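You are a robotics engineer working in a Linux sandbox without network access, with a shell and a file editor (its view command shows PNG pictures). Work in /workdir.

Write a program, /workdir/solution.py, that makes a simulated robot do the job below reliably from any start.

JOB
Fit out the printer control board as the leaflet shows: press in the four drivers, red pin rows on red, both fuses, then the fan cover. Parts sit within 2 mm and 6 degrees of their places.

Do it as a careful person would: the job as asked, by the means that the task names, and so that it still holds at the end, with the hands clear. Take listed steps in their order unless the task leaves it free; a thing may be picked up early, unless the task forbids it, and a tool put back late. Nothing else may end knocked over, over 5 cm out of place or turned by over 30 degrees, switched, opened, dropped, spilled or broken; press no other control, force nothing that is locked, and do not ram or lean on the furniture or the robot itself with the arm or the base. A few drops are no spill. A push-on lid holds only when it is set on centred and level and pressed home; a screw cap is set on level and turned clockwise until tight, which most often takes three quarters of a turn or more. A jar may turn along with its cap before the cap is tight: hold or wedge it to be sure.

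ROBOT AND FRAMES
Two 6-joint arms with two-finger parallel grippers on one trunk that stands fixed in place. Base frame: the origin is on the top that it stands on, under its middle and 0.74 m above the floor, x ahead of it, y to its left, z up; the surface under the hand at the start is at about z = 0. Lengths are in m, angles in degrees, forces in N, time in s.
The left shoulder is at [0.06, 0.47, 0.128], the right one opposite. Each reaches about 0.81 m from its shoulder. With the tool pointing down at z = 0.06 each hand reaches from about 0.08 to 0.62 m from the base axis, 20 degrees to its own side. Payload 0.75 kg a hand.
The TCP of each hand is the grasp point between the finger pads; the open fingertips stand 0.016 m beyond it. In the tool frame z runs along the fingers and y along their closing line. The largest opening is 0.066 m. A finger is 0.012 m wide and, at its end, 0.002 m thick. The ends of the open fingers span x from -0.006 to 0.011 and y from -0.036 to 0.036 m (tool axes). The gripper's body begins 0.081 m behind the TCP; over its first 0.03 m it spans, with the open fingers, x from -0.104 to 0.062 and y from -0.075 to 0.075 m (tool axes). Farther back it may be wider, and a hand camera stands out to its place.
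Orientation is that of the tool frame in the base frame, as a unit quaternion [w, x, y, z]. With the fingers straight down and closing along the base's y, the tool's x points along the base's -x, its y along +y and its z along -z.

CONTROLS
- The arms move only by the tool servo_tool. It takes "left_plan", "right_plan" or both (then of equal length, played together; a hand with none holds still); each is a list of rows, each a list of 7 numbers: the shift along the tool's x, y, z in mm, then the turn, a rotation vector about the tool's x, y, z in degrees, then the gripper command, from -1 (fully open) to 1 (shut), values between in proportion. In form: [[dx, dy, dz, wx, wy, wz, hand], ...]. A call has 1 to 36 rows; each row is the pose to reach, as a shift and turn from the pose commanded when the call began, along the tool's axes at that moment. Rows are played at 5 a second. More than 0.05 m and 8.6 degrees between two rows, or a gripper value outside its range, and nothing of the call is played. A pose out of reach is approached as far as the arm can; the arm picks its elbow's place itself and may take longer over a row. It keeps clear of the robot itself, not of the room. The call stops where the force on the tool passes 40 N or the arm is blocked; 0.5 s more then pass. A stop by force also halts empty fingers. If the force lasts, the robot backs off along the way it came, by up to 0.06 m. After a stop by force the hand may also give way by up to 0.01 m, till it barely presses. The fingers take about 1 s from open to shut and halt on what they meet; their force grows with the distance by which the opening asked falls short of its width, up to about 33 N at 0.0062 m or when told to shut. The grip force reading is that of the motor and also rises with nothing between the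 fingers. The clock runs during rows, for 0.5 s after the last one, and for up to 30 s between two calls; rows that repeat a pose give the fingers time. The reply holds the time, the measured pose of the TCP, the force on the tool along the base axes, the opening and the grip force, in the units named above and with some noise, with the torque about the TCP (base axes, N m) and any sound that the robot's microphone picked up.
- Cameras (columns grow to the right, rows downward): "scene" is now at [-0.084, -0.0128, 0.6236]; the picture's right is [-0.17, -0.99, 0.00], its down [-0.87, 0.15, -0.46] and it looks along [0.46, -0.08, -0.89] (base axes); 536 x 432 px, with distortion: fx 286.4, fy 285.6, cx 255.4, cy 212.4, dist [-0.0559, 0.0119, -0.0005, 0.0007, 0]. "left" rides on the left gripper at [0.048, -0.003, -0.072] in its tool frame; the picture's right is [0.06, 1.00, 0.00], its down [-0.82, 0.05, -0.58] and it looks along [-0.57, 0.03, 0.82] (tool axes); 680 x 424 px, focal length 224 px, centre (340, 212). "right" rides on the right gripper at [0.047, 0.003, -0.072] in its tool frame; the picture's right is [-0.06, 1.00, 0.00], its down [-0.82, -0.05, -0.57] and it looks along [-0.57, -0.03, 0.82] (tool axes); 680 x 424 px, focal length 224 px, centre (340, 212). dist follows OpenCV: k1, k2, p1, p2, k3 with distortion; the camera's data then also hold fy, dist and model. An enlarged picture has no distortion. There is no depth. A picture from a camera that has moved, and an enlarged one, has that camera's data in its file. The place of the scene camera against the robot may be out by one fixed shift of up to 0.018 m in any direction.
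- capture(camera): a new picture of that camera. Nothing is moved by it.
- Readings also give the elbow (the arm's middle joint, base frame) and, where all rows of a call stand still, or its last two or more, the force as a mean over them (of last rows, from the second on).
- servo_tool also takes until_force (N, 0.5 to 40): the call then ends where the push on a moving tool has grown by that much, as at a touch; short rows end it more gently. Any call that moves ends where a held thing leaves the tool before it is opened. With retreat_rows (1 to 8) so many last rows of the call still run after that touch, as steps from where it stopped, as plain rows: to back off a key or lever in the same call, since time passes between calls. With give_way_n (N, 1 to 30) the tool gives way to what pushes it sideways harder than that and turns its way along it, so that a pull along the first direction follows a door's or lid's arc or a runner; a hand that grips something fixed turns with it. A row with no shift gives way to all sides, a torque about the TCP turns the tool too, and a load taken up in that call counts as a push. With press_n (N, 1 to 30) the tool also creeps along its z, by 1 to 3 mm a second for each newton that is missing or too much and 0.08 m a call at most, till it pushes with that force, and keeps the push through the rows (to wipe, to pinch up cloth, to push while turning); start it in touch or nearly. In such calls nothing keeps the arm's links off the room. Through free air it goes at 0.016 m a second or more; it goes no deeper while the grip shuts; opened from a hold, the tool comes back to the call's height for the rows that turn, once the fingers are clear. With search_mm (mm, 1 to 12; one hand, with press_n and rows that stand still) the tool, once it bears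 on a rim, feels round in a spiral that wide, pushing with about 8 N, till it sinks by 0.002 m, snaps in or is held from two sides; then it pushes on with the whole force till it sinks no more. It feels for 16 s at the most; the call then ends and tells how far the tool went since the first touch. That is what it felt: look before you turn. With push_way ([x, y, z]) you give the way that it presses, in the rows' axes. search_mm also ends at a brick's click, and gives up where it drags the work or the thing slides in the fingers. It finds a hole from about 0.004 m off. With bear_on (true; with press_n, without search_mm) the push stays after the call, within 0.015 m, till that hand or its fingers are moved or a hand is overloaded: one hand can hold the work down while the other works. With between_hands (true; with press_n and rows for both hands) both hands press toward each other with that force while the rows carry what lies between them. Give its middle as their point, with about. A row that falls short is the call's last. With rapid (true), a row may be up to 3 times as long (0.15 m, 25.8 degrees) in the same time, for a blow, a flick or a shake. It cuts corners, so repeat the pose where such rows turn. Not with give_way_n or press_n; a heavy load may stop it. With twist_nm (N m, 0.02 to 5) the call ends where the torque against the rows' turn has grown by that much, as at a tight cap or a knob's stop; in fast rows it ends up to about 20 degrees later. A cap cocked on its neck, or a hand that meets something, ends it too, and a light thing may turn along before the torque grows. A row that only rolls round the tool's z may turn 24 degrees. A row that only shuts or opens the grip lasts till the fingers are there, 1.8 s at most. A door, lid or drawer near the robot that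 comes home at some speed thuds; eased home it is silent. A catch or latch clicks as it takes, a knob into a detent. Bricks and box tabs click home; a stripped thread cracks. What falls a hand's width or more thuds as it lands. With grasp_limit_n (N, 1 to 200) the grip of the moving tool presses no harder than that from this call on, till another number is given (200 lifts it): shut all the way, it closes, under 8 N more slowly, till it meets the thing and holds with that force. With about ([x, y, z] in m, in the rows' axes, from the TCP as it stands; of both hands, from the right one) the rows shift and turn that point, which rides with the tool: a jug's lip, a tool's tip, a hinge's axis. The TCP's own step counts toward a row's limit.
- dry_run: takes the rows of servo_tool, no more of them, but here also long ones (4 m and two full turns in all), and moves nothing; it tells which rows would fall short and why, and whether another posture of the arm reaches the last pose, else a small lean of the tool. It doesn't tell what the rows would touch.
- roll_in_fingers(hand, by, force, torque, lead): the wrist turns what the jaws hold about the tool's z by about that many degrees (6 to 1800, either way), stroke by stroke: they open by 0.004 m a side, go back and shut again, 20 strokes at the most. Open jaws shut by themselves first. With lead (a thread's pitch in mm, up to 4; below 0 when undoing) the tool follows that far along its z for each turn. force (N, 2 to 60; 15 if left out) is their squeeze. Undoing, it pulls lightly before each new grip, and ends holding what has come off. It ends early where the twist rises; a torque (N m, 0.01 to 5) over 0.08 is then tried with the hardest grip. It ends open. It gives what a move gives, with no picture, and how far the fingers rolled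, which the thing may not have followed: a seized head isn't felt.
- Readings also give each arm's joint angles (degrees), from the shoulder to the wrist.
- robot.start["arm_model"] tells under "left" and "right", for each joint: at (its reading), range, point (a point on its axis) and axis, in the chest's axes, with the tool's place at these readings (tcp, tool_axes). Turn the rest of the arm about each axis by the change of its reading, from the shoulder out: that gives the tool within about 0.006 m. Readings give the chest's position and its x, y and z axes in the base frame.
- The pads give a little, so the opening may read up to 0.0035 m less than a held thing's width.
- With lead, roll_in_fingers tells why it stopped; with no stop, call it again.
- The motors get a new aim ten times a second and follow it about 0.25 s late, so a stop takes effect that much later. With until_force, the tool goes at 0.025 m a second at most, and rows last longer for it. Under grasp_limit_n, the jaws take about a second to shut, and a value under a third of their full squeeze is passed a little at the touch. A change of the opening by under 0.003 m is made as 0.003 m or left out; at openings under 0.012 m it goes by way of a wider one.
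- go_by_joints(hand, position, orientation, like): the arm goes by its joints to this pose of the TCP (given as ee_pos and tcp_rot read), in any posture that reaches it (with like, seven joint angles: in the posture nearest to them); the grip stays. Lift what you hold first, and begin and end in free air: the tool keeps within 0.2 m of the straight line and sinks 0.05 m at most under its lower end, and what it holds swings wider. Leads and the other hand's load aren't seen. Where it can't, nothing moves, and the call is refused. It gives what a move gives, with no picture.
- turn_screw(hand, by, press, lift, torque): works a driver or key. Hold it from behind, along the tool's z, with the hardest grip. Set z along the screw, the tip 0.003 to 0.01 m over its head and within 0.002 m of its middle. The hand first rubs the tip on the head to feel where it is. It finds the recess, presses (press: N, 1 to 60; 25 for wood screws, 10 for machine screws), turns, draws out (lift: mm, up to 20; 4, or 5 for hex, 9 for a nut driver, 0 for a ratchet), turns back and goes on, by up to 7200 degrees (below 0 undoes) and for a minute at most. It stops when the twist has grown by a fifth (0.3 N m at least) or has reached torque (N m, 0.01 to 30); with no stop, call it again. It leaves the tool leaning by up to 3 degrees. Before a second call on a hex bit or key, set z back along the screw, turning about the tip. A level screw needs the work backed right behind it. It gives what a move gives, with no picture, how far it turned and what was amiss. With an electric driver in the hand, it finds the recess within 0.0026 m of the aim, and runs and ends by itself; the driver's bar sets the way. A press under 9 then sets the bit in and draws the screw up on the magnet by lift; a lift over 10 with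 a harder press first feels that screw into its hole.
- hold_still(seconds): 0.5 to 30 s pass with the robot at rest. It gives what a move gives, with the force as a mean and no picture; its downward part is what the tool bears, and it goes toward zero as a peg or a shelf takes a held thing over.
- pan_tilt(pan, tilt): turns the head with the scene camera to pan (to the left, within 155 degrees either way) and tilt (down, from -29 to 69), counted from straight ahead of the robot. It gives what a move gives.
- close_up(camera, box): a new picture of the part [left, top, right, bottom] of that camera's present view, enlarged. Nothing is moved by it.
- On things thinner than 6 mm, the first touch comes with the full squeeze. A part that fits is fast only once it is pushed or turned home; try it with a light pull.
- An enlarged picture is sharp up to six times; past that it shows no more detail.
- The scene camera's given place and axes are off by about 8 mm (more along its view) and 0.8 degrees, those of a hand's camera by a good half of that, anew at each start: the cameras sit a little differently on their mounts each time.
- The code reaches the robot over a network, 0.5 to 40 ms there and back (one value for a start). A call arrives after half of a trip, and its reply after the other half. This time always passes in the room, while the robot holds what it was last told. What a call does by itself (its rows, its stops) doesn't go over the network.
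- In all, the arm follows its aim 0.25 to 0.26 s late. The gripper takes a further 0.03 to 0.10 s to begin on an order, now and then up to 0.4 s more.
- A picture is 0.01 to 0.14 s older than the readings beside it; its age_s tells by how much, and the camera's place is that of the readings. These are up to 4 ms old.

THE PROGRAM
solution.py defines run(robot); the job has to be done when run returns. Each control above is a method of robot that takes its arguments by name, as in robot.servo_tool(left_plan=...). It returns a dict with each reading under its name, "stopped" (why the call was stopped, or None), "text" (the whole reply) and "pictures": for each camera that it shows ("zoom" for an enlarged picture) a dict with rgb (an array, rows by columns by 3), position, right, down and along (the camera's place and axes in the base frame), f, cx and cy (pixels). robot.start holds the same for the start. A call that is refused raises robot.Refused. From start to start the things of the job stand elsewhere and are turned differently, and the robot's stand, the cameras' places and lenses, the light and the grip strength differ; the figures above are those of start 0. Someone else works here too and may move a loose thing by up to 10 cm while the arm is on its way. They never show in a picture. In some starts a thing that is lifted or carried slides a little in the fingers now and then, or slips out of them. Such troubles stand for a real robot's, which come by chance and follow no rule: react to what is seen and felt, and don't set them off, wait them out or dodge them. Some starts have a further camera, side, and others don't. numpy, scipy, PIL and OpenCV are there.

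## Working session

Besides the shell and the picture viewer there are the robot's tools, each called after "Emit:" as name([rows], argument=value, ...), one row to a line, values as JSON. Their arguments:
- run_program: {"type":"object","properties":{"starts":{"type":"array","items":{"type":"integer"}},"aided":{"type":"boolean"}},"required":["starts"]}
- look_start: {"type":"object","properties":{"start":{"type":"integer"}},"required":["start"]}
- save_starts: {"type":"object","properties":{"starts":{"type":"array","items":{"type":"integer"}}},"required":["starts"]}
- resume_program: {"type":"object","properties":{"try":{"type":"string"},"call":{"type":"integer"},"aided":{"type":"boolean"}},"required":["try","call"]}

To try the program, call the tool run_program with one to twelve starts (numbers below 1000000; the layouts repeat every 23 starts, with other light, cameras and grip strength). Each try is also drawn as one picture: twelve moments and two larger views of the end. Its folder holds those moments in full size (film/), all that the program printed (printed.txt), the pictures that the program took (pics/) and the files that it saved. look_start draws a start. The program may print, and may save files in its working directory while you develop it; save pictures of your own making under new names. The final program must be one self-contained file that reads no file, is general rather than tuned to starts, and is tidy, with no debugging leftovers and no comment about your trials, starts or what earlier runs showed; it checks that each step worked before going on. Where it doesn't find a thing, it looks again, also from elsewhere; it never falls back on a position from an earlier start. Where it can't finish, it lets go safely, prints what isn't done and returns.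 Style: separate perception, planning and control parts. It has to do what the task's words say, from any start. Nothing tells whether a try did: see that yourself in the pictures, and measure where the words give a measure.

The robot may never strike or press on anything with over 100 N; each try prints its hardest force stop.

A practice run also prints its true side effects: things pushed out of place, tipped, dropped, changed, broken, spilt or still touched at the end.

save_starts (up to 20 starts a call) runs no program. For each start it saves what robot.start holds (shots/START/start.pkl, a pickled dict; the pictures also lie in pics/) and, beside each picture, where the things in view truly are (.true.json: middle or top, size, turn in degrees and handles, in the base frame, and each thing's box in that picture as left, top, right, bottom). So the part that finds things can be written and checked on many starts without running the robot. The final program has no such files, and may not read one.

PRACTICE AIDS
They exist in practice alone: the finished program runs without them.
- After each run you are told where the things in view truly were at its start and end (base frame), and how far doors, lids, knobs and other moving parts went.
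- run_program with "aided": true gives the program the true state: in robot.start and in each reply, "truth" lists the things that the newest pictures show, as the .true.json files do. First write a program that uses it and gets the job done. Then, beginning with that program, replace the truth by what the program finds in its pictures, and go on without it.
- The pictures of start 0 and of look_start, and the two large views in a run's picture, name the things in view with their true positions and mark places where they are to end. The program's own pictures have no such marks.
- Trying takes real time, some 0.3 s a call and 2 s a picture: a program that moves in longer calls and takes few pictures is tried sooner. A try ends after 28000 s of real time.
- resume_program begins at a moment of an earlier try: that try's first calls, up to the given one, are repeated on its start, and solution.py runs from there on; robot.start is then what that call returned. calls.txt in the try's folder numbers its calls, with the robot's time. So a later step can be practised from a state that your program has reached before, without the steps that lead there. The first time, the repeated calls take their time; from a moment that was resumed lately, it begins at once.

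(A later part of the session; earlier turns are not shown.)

```bash
cd /workdir; ls runs | tail -5; ls runs/034_start0 | head -50; cat runs/034_start0/notes.txt | cut -c1-220 | head -230
```

```text
030_start0
031_start0
032_start0
033_start0
034_start0
calls.txt
film
film.png
log.pkl
notes.txt
pics
printed.txt
scene.pkl
seat0234.jpg
seat0238.jpg
seat0262.jpg
seat0380.jpg
seat0387.jpg
seat0409.jpg
seat0559.jpg
seat0568.jpg
seat0593.jpg
seat0708.jpg
seat0712.jpg
seat0734.jpg
seat0778.jpg
seat0781.jpg
seat0805.jpg
seat0825.jpg
seat0874.jpg
seat0879.jpg
seat0906.jpg
solution.py
take0147.jpg
take0187.jpg
take0226.jpg
take0296.jpg
take0335.jpg
take0372.jpg
take0442.jpg
take0512.jpg
take0552.jpg
take0625.jpg
take0662.jpg
take0701.jpg
take0767.jpg
take0862.jpg
take0946.jpg
take0987.jpg
take1051.jpg
survey [] blF(291,98,2.2;-180,87) faC(245,178,24.0;-17,90) grD(406,-116,7.5;-141,105) whD(138,-161,7.5;151,105) reF(394,-185,2.2;135,87) puD(328,-171,7.5;70,105) whD(405,-221,7.5;114,105)
whD(138,-161,7.5;151,105) right grip0 tilt -17->-17 to whD(120,-270,7.5;0,105) cost 3.57
again 1.026 0.217
take 0.848 514 [-0.04  0.05 -0.17] [-0.39 -0.19 -0.03]
pick miss [-0.13 -0.11 -0.62] opening 0.013
held 0.013 0.958 [-0.21 -0.35 -0.14] [ 0.13 -0.22 -0.36]
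held 0.013 0.886 [ 0.01 -0.02 -0.03] [ 0.07 -0.03  0.05]
down [0.63 1.15 0.44]
whD(121,-269,7.5;-0,105) right grip0 tilt -37->54 to whD(120,-150,12.3;40,14) cost 2.42
again 0.141 0.308
take 0.921 429 [ 0.04 -0.34  0.15] [ 0.01 -0.08 -0.01]
pick miss [-0.27  0.21 -0.93] opening 0.013
held 0.013 0.989 [-0.42 -0.3  -0.48] [ 0.04  0.4  -0.17]
held 0.013 0.877 [ 0.07 -0.06 -0.04] [-0.   -0.19  0.15]
down [ 1.17  0.02 -1.87]
whD(121,-150,11.0;40,0) right grip0 tilt 12->12 to SEAT cost 1.11
again 4.628 0.454
take 0.571 346 [ 0.43 -0.46 -0.2 ] [0.47 0.25 0.16]
pick miss [0.01 1.12 0.46] opening 0.013
held 0.013 0.952 [-0.47 -0.1  -0.27] [ 0.    0.31 -0.29]
held 0.013 0.94 [ 0.11 -0.04 -0.07] [-0.04 -0.18  0.19]
board 0.68 356 [ 0.23 -0.36 -0.53] [-0.04 -0.17 -0.01]
held 0.013 0.87 [ 0.07  0.04 -0.08] [ 0.03  0.09 -0.2 ]
board 0.7 272 [ 0.38 -0.77 -0.58] [-0.05 -0.17  0.01]
insert [0. 0. 0.] 0.218 [-0.15 -1.05  3.13] [-0.15 -1.15  3.03] [-0.14 -1.24  2.91] [-0.2  -1.44  2.91] None
board 0.89 622 [-0.6  -0.24  0.51] [ 0.33 -0.12  0.11]
stands [-0.08 -0.12  1.43] [ 0.35 -0.04  0.04]
press [0.26, 0.16, -0.85, -0.85] 13 True [ 3.4 -8.6 21. ] [ 0.4   0.85 -0.85]
after [-0.16 -0.11  0.68] [-0.52 -0.05 -0.17]
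DONE driver X 278.8
whD(405,-221,7.5;114,105) right grip0 tilt 13->13 to whD(120,-270,7.5;40,105) cost 3.61
again 0.696 0.188
take 0.7 384 [ 0.03 -0.25  0.1 ] [-0.05 -0.09  0.11]
pick miss [ 0.01 -0.23 -0.29] opening 0.013
held 0.013 0.988 [ 0.03 -0.38 -0.43] [-0.01 -0.06  0.24]
held 0.013 0.965 [ 0.01 -0.02  0.1 ] [-0.01 -0.09  0.07]
down [-0.56 -0.17 -0.74]
whD(119,-270,7.5;40,105) right grip0 tilt -37->54 to whD(120,-150,12.3;40,14) cost 2.42
again 1.74 0.056
take 0.933 424 [ 0.24 -0.37  0.11] [-0.01  0.02  0.03]
pick miss [-0.26  0.58 -0.1 ] opening 0.013
held 0.013 0.937 [-0.7  -0.3  -0.47] [ 0.05  0.99 -0.14]
held 0.013 0.905 [ 0.03  0.01 -0.09] [-0.01 -0.12  0.11]
down [ 0.2   0.62 -1.89]
whD(120,-149,11.0;40,0) right grip0 tilt 12->12 to SEAT cost 1.11
again 4.936 0.302
take 0.631 387 [ 0.26 -0.28 -0.21] [0.32 0.41 0.09]
pick miss [-0.4   0.7   0.67] opening 0.013
held 0.013 0.941 [-0.51 -0.2  -0.23] [0.03 0.17 0.02]
held 0.013 0.922 [ 0.1  -0.03  0.02] [-0.01  0.1  -0.06]
board 0.74 433 [ 0.27 -0.44 -0.24] [-0.03 -0.21 -0.01]
held 0.013 0.87 [ 0.04  0.02 -0.06] [0.   0.06 0.07]
board 0.63 258 [ 0.38 -0.93 -0.2 ] [ 0.04 -0.15  0.  ]
insert [0. 0. 0.] 0.552 [1.17 0.24 6.35] [-0.4  -1.01  3.56] [-0.86 -0.83  2.56] [-0.79 -0.83  2.55] None
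board 0.79 638 [-0.65 -0.06  0.04] [-0.08 -0.48 -0.06]
stands [-0.36 -0.25  1.95] [-0.47 -0.18  0.12]
press [0.65, 0.33, -0.48, -0.6] 13 True [ 6.  10.9 20. ] [-0.19 -0.59 -0.6 ]
after [-0.26  0.1   0.81] [-0.31 -0.12  0.2 ]
DONE driver Y 426.3
puD(328,-171,7.5;70,105) right grip0 tilt -37->54 to puD(120,-150,12.3;40,14) cost 2.42
again 0.996 0.165
take 0.945 420 [ 0.38 -0.37  0.15] [-0.09  0.08  0.5 ]
pick miss [1.09 3.14 8.39] opening 0.013
TROUBLE 447.9 the right arm stopped: stopped in row 2 (right hand): the held thing left the tool; the commanded pose is now the measured one
survey [] reF(394,-186,2.2;-45,87) puD(343,-167,7.5;83,105) grD(407,-116,7.5;-142,105) blF(291,98,2.2;-180,87) faC(245,178,24.0;-32,90)
puD(343,-167,7.5;83,105) right grip0 tilt -37->54 to puD(120,-150,12.3;40,14) cost 2.42
again 2.883 0.125
take 0.937 434 [-0.09  0.21  0.13] [-0.24  0.01  0.16]
pick miss [ 0.93  0.52 -0.33] opening 0.013
held 0.013 0.918 [-0.62 -0.32  0.4 ] [-0.07 -0.52 -0.07]
held 0.013 0.922 [ 1.27 -0.02  2.19] [0.04 0.64 0.04]
down [ 1.42  0.58 -2.22]
puD(121,-149,11.0;40,0) right grip0 tilt 12->12 to SEAT cost 1.11
again 5.331 0.108
take 0.515 321 [ 0.36 -0.25 -0.15] [0.3  0.15 0.28]
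pick miss [ 2.39 -0.75 -0.32] opening 0.013
held 0.013 0.976 [-0.47 -0.14 -0.34] [ 0.03  0.27 -0.36]
held 0.013 0.958 [ 0.12  0.02 -0.07] [ 0.   -0.   -0.06]
board 0.73 441 [ 0.24 -0.68 -0.11] [-0.05 -0.22 -0.04]
held 0.013 0.904 [ 0.03 -0.01 -0.06] [-0.   -0.02  0.04]
board 0.68 276 [ 0.3  -0.79  0.08] [-0.02 -0.14 -0.01]
insert [0. 0. 0.] 0.81 [-0.01 -0.96  2.81] [-0.13 -0.98  2.78] [-0.22 -1.35  2.79] [-0.21 -1.44  2.77] None
board 0.78 624 [-0.62 -0.05  0.12] [-0.16 -0.47 -0.06]
stands [-0.02 -0.61  1.76] [-0.96 -0.13 -0.05]
press [0.8, 0.71, 0.51, -0.32, -0.31] 16 True [ 1.   2.2 17.6] [ 1.56 -0.55 -0.31]
after [-0.11 -0.14  0.64] [-0.54 -0.13 -0.07]
DONE driver Z 610.4
grD(407,-116,7.5;-142,105) right grip0 tilt -1->-1 to grD(120,-270,7.5;0,105) cost 3.53
again 1.177 0.031
take 0.886 603 [-0.3   0.11  0.01] [-0.18 -0.31  0.02]
pick miss [0.69 0.15 0.5 ] opening 0.013
held 0.013 0.958 [-0.2 -0.6 -0.3] [-0.17 -0.06 -1.03]
held 0.013 0.795 [-0.29  0.25  2.53] [-0.06 -2.19  0.82]
down [ 1.24  0.55 -0.45]
grD(121,-269,7.5;-0,105) right grip0 tilt -37->54 to grD(120,-150,12.3;40,14) cost 2.42
again 0.545 0.211
take 0.935 429 [ 0.27 -0.39  0.1 ] [-0.01 -0.08  0.05]
pick miss [ 0.37 -0.21 -0.2 ] opening 0.013
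held 0.013 1.016 [-0.55 -0.3  -0.35] [ 0.05  0.54 -0.14]
held 0.013 0.893 [2.54 0.01 1.78] [-0.03  0.65 -0.07]
down [ 1.68  0.12 -1.77]
grD(122,-150,11.0;39,0) right grip0 tilt 12->12 to SEAT cost 1.11
again 4.109 0.215
take 0.45 306 [ 0.38 -0.59 -0.17] [0.23 0.08 0.32]
pick miss [ 0.67 -1.43 -0.71] opening 0.013
held 0.013 0.964 [-0.07 -0.14 -0.23] [ 0.02  0.47 -0.21]
held 0.013 0.934 [ 0.08  0.01 -0.07] [ 0.02 -0.04 -0.08]
board 0.66 375 [ 0.01 -0.34  0.21] [ 0.01 -0.19  0.01]
held 0.013 0.892 [ 0.07  0.02 -0.12] [ 0.   -0.05 -0.1 ]
board 0.55 214 [ 0.27 -0.9   0.21] [ 0.03 -0.16 -0.05]
insert [0. 0. 0.] 0.067 [0.97 0.   6.73] [-0.12 -0.72  5.33] [-0.64 -1.25  2.81] [-0.76 -1.38  2.68] None
board 0.73 542 [-0.85 -0.03  0.6 ] [-0.18 -0.41 -0.08]
stands [-0.18 -0.5   1.57] [-0.55 -0.23  0.02]
press [0.33, 0.22, 0.03, -0.7, -0.69] 16 True [ 1.1  3.2 19.1] [ 0.51 -0.67 -0.69]
after [-0.06 -0.16  0.35] [-0.85 -0.23 -0.  ]
DONE driver E 752.4
reF(394,-186,2.2;-45,87) right grip1 tilt -35->52 to SEAT cost 3.47
again 0.621 0.26
take 0.562 88 [ 0.61 -0.2   0.05] [ 0.01 -0.   -0.06]
pick miss [1.35 0.11 0.57] opening 0.018
held 0.018 0.897 [-0.38 -0.29 -0.5 ] [-0.06 -0.02  0.46]
held 0.018 0.902 [ 0.13 -0.07 -0.07] [ 0.02  0.35 -0.22]
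board 0.64 539 [-0.12 -0.44 -0.91] [-0.3  -0.5   0.08]
held 0.018 0.938 [-0.02  0.    0.02] [ 0.01 -0.17  0.  ]
board 0.52 408 [-0.43 -0.53 -1.17] [-0.34 -0.61  0.05]
insert [0. 0. 0.] 0.164 [-0.51 -0.22  6.48] [-0.42 -0.24  5.32] [ 0.26 -0.05  3.19] [ 5.34  0.42 -1.32] snap
board 0.75 594 [-0.54 -0.34  0.45] [ 0.33 -0.11  0.09]
stands [-2.7  -1.18  2.29] [ -6.7    3.52 179.15]
reF(272,14,24.6;179,5) right grip1 tilt 17->12 to SEAT cost 1.25
again 2.959 8.331
board 0.75 599 [-0.54 -0.37  0.39] [ 0.34 -0.11  0.08]
stands [-1.11 -0.43  2.31] [  18.42    2.22 -178.97]
press [0.16, -0.78, -1.28, -1.92, -1.99, -2.19, -2.2, -2.33] 25 False [  6.3 -12.6  32.7] [ 4.17  0.99 -2.33]
after [ 1.38 -0.12  0.57] [-15.61   1.2  179.2 ]
DONE 10 A fuse 845.4
blF(291,98,2.2;-180,87) left grip1 tilt -43->44 to SEAT cost 2.95
again 0.883 0.057
take 0.675 117 [ 0.07  0.03 -0.04] [ 0.03  0.02 -0.04]
pick miss [ 0.56  0.41 -0.89] opening 0.018
held 0.018 0.92 [0.23 0.34 0.08] [-0.04 -0.07  0.24]
held 0.018 0.852 [-0.01 -0.01  0.03] [-0.02 -0.04  0.09]
board 0.69 537 [-0.06 -0.13 -0.33] [ 0.39 -0.18  0.08]
held 0.018 0.822 [ 0.01 -0.03 -0.03] [-0.04  0.22  0.05]
board 0.6 401 [-0.15 -0.4  -0.3 ] [ 0.39 -0.19  0.01]
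insert [0. 0. 0.] 0.42 [ 0.37 -0.21  7.43] [-0.01 -0.15  5.38] [ 0.09 -0.15  3.05] [-2.85  0.06 -0.76] snap
board 0.73 625 [-0.49 -0.08 -0.37] [-0.12 -0.43 -0.08]
stands [-0.43  0.26  0.03] [-0.8  -3.75  1.71]
press [0.24, -0.22, -0.49, -0.58, -0.58, -1.2, -1.3, -1.42, -1.5, -1.59] 31 False [ 4.3 10.  32.6] [ 0.85 -0.97 -1.59]
after [-0.01  0.02 -0.09] [-0.03 -2.41  0.17]
DONE 15 A fuse 928.0
faC(245,178,24.0;-32,90) left grip1 tilt 38->-52 to faC(120,-150,29.0;40,0) cost 2.38
again 0.69 0.104
take 0.81 161 [-0.18 -0.   -0.16] [-0.33  0.03 -0.37]
pick miss [ 0.16 -1.52 -0.7 ] opening 0.039
held 0.039 0.893 [-1.58  0.34 -0.16] [-0.14 -0.41  0.08]
held 0.039 0.847 [1.38 0.05 1.59] [ 0.02  3.8  -0.16]
down [ 0.61 -0.86 -0.82]
faC(121,-151,29.0;40,0) right grip1 tilt 12->12 to SEAT cost 1.10
again 3.278 0.38
take 0.4 146 [-0.32  0.45 -0.04] [0.26 0.05 0.28]
pick miss [ 0.07 -0.32 -0.13] opening 0.039
TROUBLE 993.6 the right arm stopped: stopped in row 6 (right hand): the held thing left the tool; the commanded pose is now the measured one
survey [] faC(121,-151,29.0;-146,0)
faC(121,-151,29.0;-146,0) right grip1 tilt 12->12 to SEAT cost 1.10
again 1.886 0.109
take 0.352 137 [ 0.13 -0.08 -0.03] [0.28 0.02 0.37]
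pick miss [ 0.01  1.13 -0.1 ] opening 0.039
held 0.039 0.934 [ 0.13 -0.51 -0.68] [ 0.22  0.05 -0.22]
TROUBLE 1064.0 the right arm stopped: stopped in row 25 (right hand): the held thing left the tool; the commanded pose is now the measured one
survey ['fan cover'] 
doubt [340.52  87.42   0.  ]
doubt [ 249.09 -148.32    0.  ]
doubt [236.58 -67.18   0.  ]
doubt [382.67  50.26   0.  ]
doubt [579.94 170.77   0.  ]
doubt [567.77  80.43   0.  ]
TROUBLE 1230.3 the fan cover was not found
survey ['fan cover'] 
doubt [340.64  87.27   0.  ]
doubt [ 248.79 -148.24    0.  ]
doubt [236.59 -67.25   0.  ]
doubt [382.38  51.51   0.  ]
doubt [ 575.02 -193.82    0.  ]
TROUBLE 1383.2 the fan cover was not found
```

```bash
cd /workdir; wc -l src/*.py; cat src/i_job.py
```

```text
  160 src/a_geometry.py
  296 src/b_vision.py
  146 src/c_models.py
  195 src/d_cameras.py
  282 src/e_scene.py
  258 src/f_planning.py
  216 src/h_control.py
  362 src/i_job.py
 1915 total


# ======================================================================================
# Control: the job
# ======================================================================================

TROUBLES = 3      # how often a step may go wrong before it is given up


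class Job:
    def __init__(self, robot):
        self.robot = robot
        self.arms = [Arm(robot, side) for side in ("right", "left")]
        self.eyes = {arm: Eye(robot, arm) for arm in self.arms}
        self.calibration = Calibration(list(self.eyes.values()))
        self.scene = None
        self.working = None       # the arm that is over the table
        self.carrying = None      # the move whose thing is in the fingers
        self.upset = True         # whether the table has to be looked over anew
        self.failures = []        # moves whose grasp did not hold

    # ---- getting about -----------------------------------------------------------------

    def park(self, arm):
        self.travel(arm, pointing_down([0.27, arm.outward * 0.42, 0.2]), switch=False)

    def travel(self, arm, goal, carried=None, switch=True):
        """Takes a hand through free air to a pose, once the other arm is out of the way."""
        if switch and self.working is not arm:
            if self.working:
                self.park(self.working)
            self.working = arm
        way = plan_way(arm, self.scene.relief(), goal, carried) if self.scene else [arm.joints_for(goal)]
        if way is None:
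            raise Interrupted("no free way")
        arm.follow(way)

    def view_from(self, arm, tool):
        """A view from a tool pose, or None if the arm cannot get there."""
        if arm.reach(tool)[1] < 0.07:
            return None
        if self.scene and min(clearances(self.scene.relief(), tool, arm.WIDEST)) < 20 * MM:
            return None
        self.travel(arm, tool)
        return self.eyes[arm].look()

    # ---- finding things ----------------------------------------------------------------

    def calibrate(self):
        """Finds the board and, from several views of it and of the fingers, each arm's true posture."""
        for arm in self.arms:
            self.park(arm)
        for arm, eye in self.eyes.items():
            side, calibration = arm.outward, self.calibration
            for x, y, yaw in ((0.29, 0.03, 90), (0.29, 0.14, 90), (0.3, 0.08, 0), (0.2, 0.08, 30), (0.38, 0.08, 150)):
                view = self.view_from(arm, pointing_down([x, side * y, 0.2], -side * yaw))
                fit = view and (search_board(view) if calibration.board is None
                                else sight_board(view, calibration.board, 45 * MM))
                if fit:
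                    calibration.add(eye, view.q, BOARD, fit)
                    break
            else:
                raise Interrupted("the board was not found")
            sightings = 0
            for x, y, yaw in ((0.16, 0.2, 60), (0.2, 0.28, 60), (0.24, 0.2, 90), (0.2, 0.14, 120), (0.34, 0.2, 45)):
                view = self.view_from(arm, pointing_down([x, side * y, 0.12], -side * yaw, -20))
                shape, fit = sight_fingers(view)
                if fit.quality > 0.5:
                    calibration.add(eye, None, shape, fit)
                    sightings += 1 if fit.quality > 0.7 else 0.5
                if sightings >= 1.5:
                    break
            for yaw, tilt in ((90, 35), (135, 0), (180, -35), (180, 20), (45, 10), (0, 30), (-45, -30), (-90, -40)):
                view = self.view_from(arm, eye.aimed_at(calibration.board[:3, 3], 0.22, -side * yaw, tilt))
                fit = view and sight_board(view, calibration.board, 25 * MM)
                if fit:
                    calibration.add(eye, view.q, BOARD, fit)
        pillars = [Shape.block_corners(span(x, half), span(y, half), (0, top)) for x, y, half, top in
                   [(0, 0, 0.045, 0.8)] + [(*arm.kinematics.shoulder[:2], 0.07, 0.2) for arm in self.arms]]
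        self.scene = Scene(self.calibration.board, np.reshape(pillars, (-1, 3)))

    def survey(self):
        """Looks over the table for the loose parts and for whatever else stands there."""
        scene, views = self.scene, []
        scene.loose, scene.doubtful = [thing for thing in scene.loose if scene.over_board(thing.middle)], []
        for arm in sorted(self.arms, key=lambda arm: arm is not self.working):
            rows = (-0.02, 0.12, 0.26) if arm.outward > 0 else (-0.14, -0.27, -0.4)
            outlooks = ([(0.29, y, -arm.outward * 90, -10) for y in rows]
                        + [(0.4, rows[1], 0, -10), (0.3, rows[1], 0, -25), (0.17, rows[0], 0, -25)])
            for x, y, yaw, tilt in outlooks:
                view = self.view_from(arm, pointing_down([x, y, 0.19], yaw, tilt))
                if view:
                    scene.take_in(view)
                    views.append(view)
        scene.clutter = Relief.carve(views, scene.blocks())
        for arm in self.arms:
            arm.elbow_room = max(scene.bench_edge(arm.outward) - abs(arm.kinematics.shoulder[1]) - 0.025, 0.075)

    def views_of(self, spot, distance):
        """Views of a spot from different sides, by the nearer arm first."""
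        for arm in sorted(self.arms, key=lambda arm: np.linalg.norm(arm.kinematics.shoulder - spot)):
            for yaw, tilt in ((90, -15), (0, -20), (180, -20), (-90, -30), (45, 20)):
                view = self.view_from(arm, self.eyes[arm].aimed_at(spot, distance, -arm.outward * yaw, tilt))
                if view:
                    yield view

    def search(self, model):
        """Looks closely at all that the survey left in doubt, till it finds a part."""
        scene = self.scene
        for spot in scene.doubts(model.large):
            note('doubt', spot * 1000)
            for view in itertools.islice(self.views_of(spot, 0.24 if model.large else 0.15), 2):
                if scene.examine(view, spot, model.large, any_pose=True):
                    break
            if scene.of(model):
                return
        save_scene(self)
        raise Interrupted(f"the {model.name} was not found")

    def find_again(self, view, thing, leeway):
        """Updates a loose thing's pose from a view."""
        place = track(view.past(BOARD, self.scene.board), thing.model, thing.place, leeway)
        if place is None:
            self.scene.loose.remove(thing)
            raise Interrupted(f"the {thing.model.name} is not where it was")
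        thing.place = settled(thing.model, place, view.camera)

    def true_seat(self, view, seat):
        """A seat as a view of the board shows it, which evens out what the calibration left over."""
        board = self.scene.board
        pictures = [view.enlarge(apply(board, BOARD.corners)), view.enlarge(seat[:3, 3], 25 * MM)]
        fit = view.fit(BOARD, board, pictures, (3, 2, 1.5, 1, 0.6, 0.5), belief(1.0, 0.4))
        seen = view.camera @ fit.place @ inverse(board) @ seat
        note('board', round(fit.quality, 2), fit.count, (seen[:3, 3] - seat[:3, 3]) * 1000, np.degrees(rotvec(seen @ inverse(seat))))
        keep(view, BOARD, fit.place, pictures[1], 'seat')
        return seen if fit.quality > 0.5 and fit.count > 60 else seat

    # ---- handling ----------------------------------------------------------------------

    def approach(self, move):
        """From above the grasp, finds the thing anew. Returns whether it lay about where it was thought to."""
        arm, thing, before = move.arm, move.thing, move.thing.place
        self.travel(arm, shifted(thing.place @ move.grasp(), Z * RISE))
        self.find_again(self.eyes[arm].look(), thing, 14 * MM)
        distance, angle = gap(before, thing.place)
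        note('again', distance * 1000, angle)
        return distance < 10 * MM and angle < 8

    def pick(self, move):
        """Takes the thing and lifts it."""
        arm, thing, axis = move.arm, move.thing, move.grasps.grip.axis
        goal = thing.place @ move.grasp()
        corner = min(finger_points(0, (16,)), key=lambda point: goal[2, :3] @ point) * [1, 0, 1]
        arm.grip(move.grasps.opening)
        arm.hover(goal, corner, 6 * MM)
        arm.line_up(goal, corner, 0.6 * MM, 1.5, 4)
        arm.feel_down(corner, apply(goal, corner)[2], 3.5 * MM)
        move.imprint = Imprint(self.eyes[arm].look().past(BOARD, self.scene.board), thing)
        arm.grip(0)
        note('pick miss', (apply(arm.tool, corner) - apply(goal, corner)) * 1000, 'opening', arm.opening)
        held = inverse(arm.tool) @ thing.place
        middle = apply(held, move.grasps.face.mean(0))
        move.held = pose(align(held[:3, axis] * np.sign(held[1, axis]), Y), middle * [1, 0, 1]) @ shifted(held, -middle)
        self.scene.loose.remove(thing)
        self.carrying = move
        arm.line(shifted(arm.tool, Z * RISE))

    def check_hold(self, move):
        """Makes sure that the thing is in the fingers and sees whether it has slid. Returns the view."""
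        arm, model = move.arm, move.thing.model
        if not move.holding:
            self.failures.append(move)
            raise Interrupted(f"the {model.name} is not in the fingers")
        view = self.eyes[arm].look()
        now, agreement = move.imprint.locate(view, move.held)
        note('held', arm.opening, agreement, (apply(now, model.shape.middle) - apply(move.held, model.shape.middle)) * 1000, np.degrees(rotvec(now @ inverse(move.held))))
        if agreement > 0.45:
            move.held = now
        elif move.seating:
            raise Interrupted(f"the {model.name} is not seen in the fingers")
        return view.past(model.shape, view.tool @ move.held)

    def bring(self, move, place):
        """Carries the held thing to above a pose."""
        self.travel(move.arm, shifted(place @ inverse(move.held), Z * RISE),
                    apply(move.held, move.thing.model.shape.corners))

    def let_go(self, move):
        arm, thing = move.arm, move.thing
        thing.place = arm.tool @ move.held
        self.scene.loose.append(thing)
        self.carrying = None
        arm.grip(move.grasps.opening)
        arm.line(shifted(arm.tool, Z * RISE), 5 * MM)
        arm.grip(arm.WIDEST)

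    def set_down(self, move, place):
        """Lowers the held thing, from above a pose, till it rests, and lets go."""
        arm, point = move.arm, apply(move.held, move.thing.model.shape.middle)
        goal = place @ inverse(move.held)
        arm.hover(goal, point, 7 * MM)
        arm.feel_down(point, apply(goal, point)[2] - 5 * MM, 2 * MM)
        note('down', (apply(arm.tool, point) - apply(goal, point)) * 1000)
        self.let_go(move)
        thing = move.thing
        if thing.corners[:, 2].min() < 3 * MM:
            thing.place = thing.model.resting(thing.model.nearest_rest(thing.place), 0, thing.middle * [1, 1, 0])

    def insert(self, move):
        """Feels the held thing into its seat, as far as it goes with a light push, and lets go."""
        arm, model = move.arm, move.thing.model
        for offset in np.array([(0, 0, 0), (0, 0, 0), (1.2, 0, 0), (-1.2, 0, 0), (0, 1, 0), (0, -1, 0)]) * MM:
            for rise in (5 * MM, 3 * MM):
                seat = self.true_seat(self.check_hold(move), move.end)
                entry = seat @ pose(None, offset + Z * (model.lead_in - 1 * MM)) @ inverse(move.held)
                if min(clearances(self.scene.relief(), seat @ inverse(move.held), move.grasps.opening)) < -3 * MM:
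                    raise Interrupted(f"the {model.name} has slid too far in the fingers")
                point = apply(move.held, [0, 0, -model.lead_in])
                if arm.height(point) > seat[2, 3] + 8 * MM:
                    arm.hover(entry, point, 4.5 * MM, 5 * MM)
                miss = arm.line_up(entry, point, 0.3 * MM if rise < 4 * MM else 0.8 * MM)
            bottom = seat[2, 3] - model.lead_in
            arm.feel_down(point, bottom - 2 * MM, 1.5 * MM, 3.5 * MM)
            rep = lambda: apply(inverse(seat) @ arm.tool, point) * 1000 + Z * model.lead_in * 1000
            steps = [rep()]
            for force in (3, 5, 7):
                if arm.height(point) > bottom + 2.5 * MM:
                    arm.lean(arm.q, point, force)
                    steps.append(rep())
            note('insert', offset * 1000, miss * 1000, *steps, arm.reply.get('heard'))
            if arm.height(point) < bottom + 4.2 * MM:
                self.let_go(move)
                move.thing.place = shifted(move.end, Z * 2.5 * MM)
                return
            snap(self, arm, f'in{arm.reply["t"]:.0f}')
            arm.relax()
            arm.line(shifted(arm.tool, Z * 30 * MM), 5 * MM)
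        raise Interrupted(f"the {model.name} does not go in")

    def press(self, thing, seat):
        """Presses home a thing that stands in its seat. Returns whether it went home."""
        model = thing.model
        arm, goal = plan_press(self.arms, self.scene.relief([thing]), seat, model.shape.corners[:, 2].max())
        self.travel(arm, shifted(goal, Z * RISE))
        view = self.eyes[arm].look()
        self.find_again(view, thing, 6 * MM)
        seen = self.true_seat(view.past(model.shape, thing.place), seat)
        P = inverse(seen) @ thing.place
        note('stands', P[:3, 3] * 1000, np.degrees(rotvec(P)))
        if not stands_in(thing, seen):
            return False
        goal = shifted(goal, seen[:3, 3] - seat[:3, 3])
        home = apply(goal, TIP)[2]
        arm.grip(0)
        arm.hover(shifted(goal, Z * 2 * MM), TIP, 6 * MM)
        arm.line_up(shifted(goal, Z * 2 * MM), TIP, 0.8 * MM, 2.0, 3)
        arm.feel_down(TIP, home - 3 * MM, 2 * MM, 3.5 * MM)
        q, snapped, steps = arm.q, False, [round((arm.height(TIP) - home) * 1000, 2)]
        for force in range(7, 32, 3):
            arm.lean(q, TIP, force)
            steps.append(round((arm.height(TIP) - home) * 1000, 2))
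            if snapped or np.linalg.norm(arm.force) > 35:
                break
            snapped = "snap" in arm.reply.get("heard", "")
        left = arm.height(TIP) - home
        note('press', [float(x) for x in steps], force, snapped, arm.force, (apply(arm.tool, TIP) - apply(goal, TIP)) * 1000)
        arm.lean(q, TIP, 0, 3)
        arm.line(shifted(arm.tool, Z * RISE))
        arm.grip(arm.WIDEST)
        view = self.eyes[arm].look()
        self.find_again(view, thing, 6 * MM)
        P = inverse(seen) @ thing.place
        note('after', P[:3, 3] * 1000, np.degrees(rotvec(P)))
        return stands_in(thing, seen) and left < (1.2 if snapped else 0.5) * MM

    def put_back(self):
        """Sets down what is still held where it came from, and opens the hands."""
        move = self.carrying
        if move and move.holding:
            self.bring(move, move.thing.place)
            self.set_down(move, move.thing.place)
        self.carrying = None
        for arm in self.arms:
            arm.grip(arm.WIDEST)

    def recover(self):
        """Gets back to empty hands and a known table."""
        self.put_back()
        if self.scene is None:
            self.calibrate()
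        self.survey()
        self.upset = False
        note('survey', [m.name for m in self.scene.missing()], ' '.join(tell(t) for t in self.scene.loose))

    # ---- the steps ---------------------------------------------------------------------

    def shift(self, move):
        """Carries out a move, unless the thing turns out to lie otherwise than planned for."""
        note(tell(move.thing), tellm(move))
        if not self.approach(move):
            return
        self.pick(move)
        self.check_hold(move)
        self.bring(move, move.end)
        if move.seating:
            self.insert(move)
        else:
            self.check_hold(move)
            self.set_down(move, move.end)

    def advance(self, model, seat):
        """Takes the next action toward seating a part. Returns whether it is home."""
        scene = self.scene
        if not scene.of(model):
            self.search(model)
        for thing in scene.of(model):
            if stands_in(thing, seat):
                if not self.press(thing, seat):
                    return False
                scene.loose.remove(thing)
                scene.seated.append(Thing(model, seat))
                return True
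        move = plan_step(scene, self.arms, model, seat, self.failures)
        if move is None:
            save_scene(self)
            raise Interrupted(f"the {model.name} cannot be reached")
        self.shift(move)
        return False

    def fit(self, model, seat):
        """Works on one step till it is done, or has gone wrong too often. Returns whether it is done."""
        troubles = 0
        for _ in range(20):
            try:
                if self.upset:
                    self.recover()
                if self.advance(model, self.scene.board @ seat):
                    return True
            except (Interrupted, self.robot.Refused) as trouble:
                print(f"Looking again: {trouble}")
                note('TROUBLE', self.working.reply['t'], trouble)
                self.upset, troubles = True, troubles + 1
                if troubles > TROUBLES:
                    break
        return False

    def withdraw(self):
        """Leaves both hands empty and clear of the work."""
        for action in (self.put_back, *(functools.partial(self.park, arm) for arm in self.arms)):
            try:
                action()
            except (Interrupted, self.robot.Refused) as trouble:
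                print(f"While withdrawing: {trouble}")


def run(robot):
    job, steps = Job(robot), list(STEPS)
    while steps and job.fit(*steps[0][1:]):
        note('DONE', steps[0][0], job.working.reply['t'])
        steps.pop(0)
    job.withdraw()
    print("Not done: " + ", ".join(label for label, _, _ in steps) if steps else "All parts are pressed home.")
```

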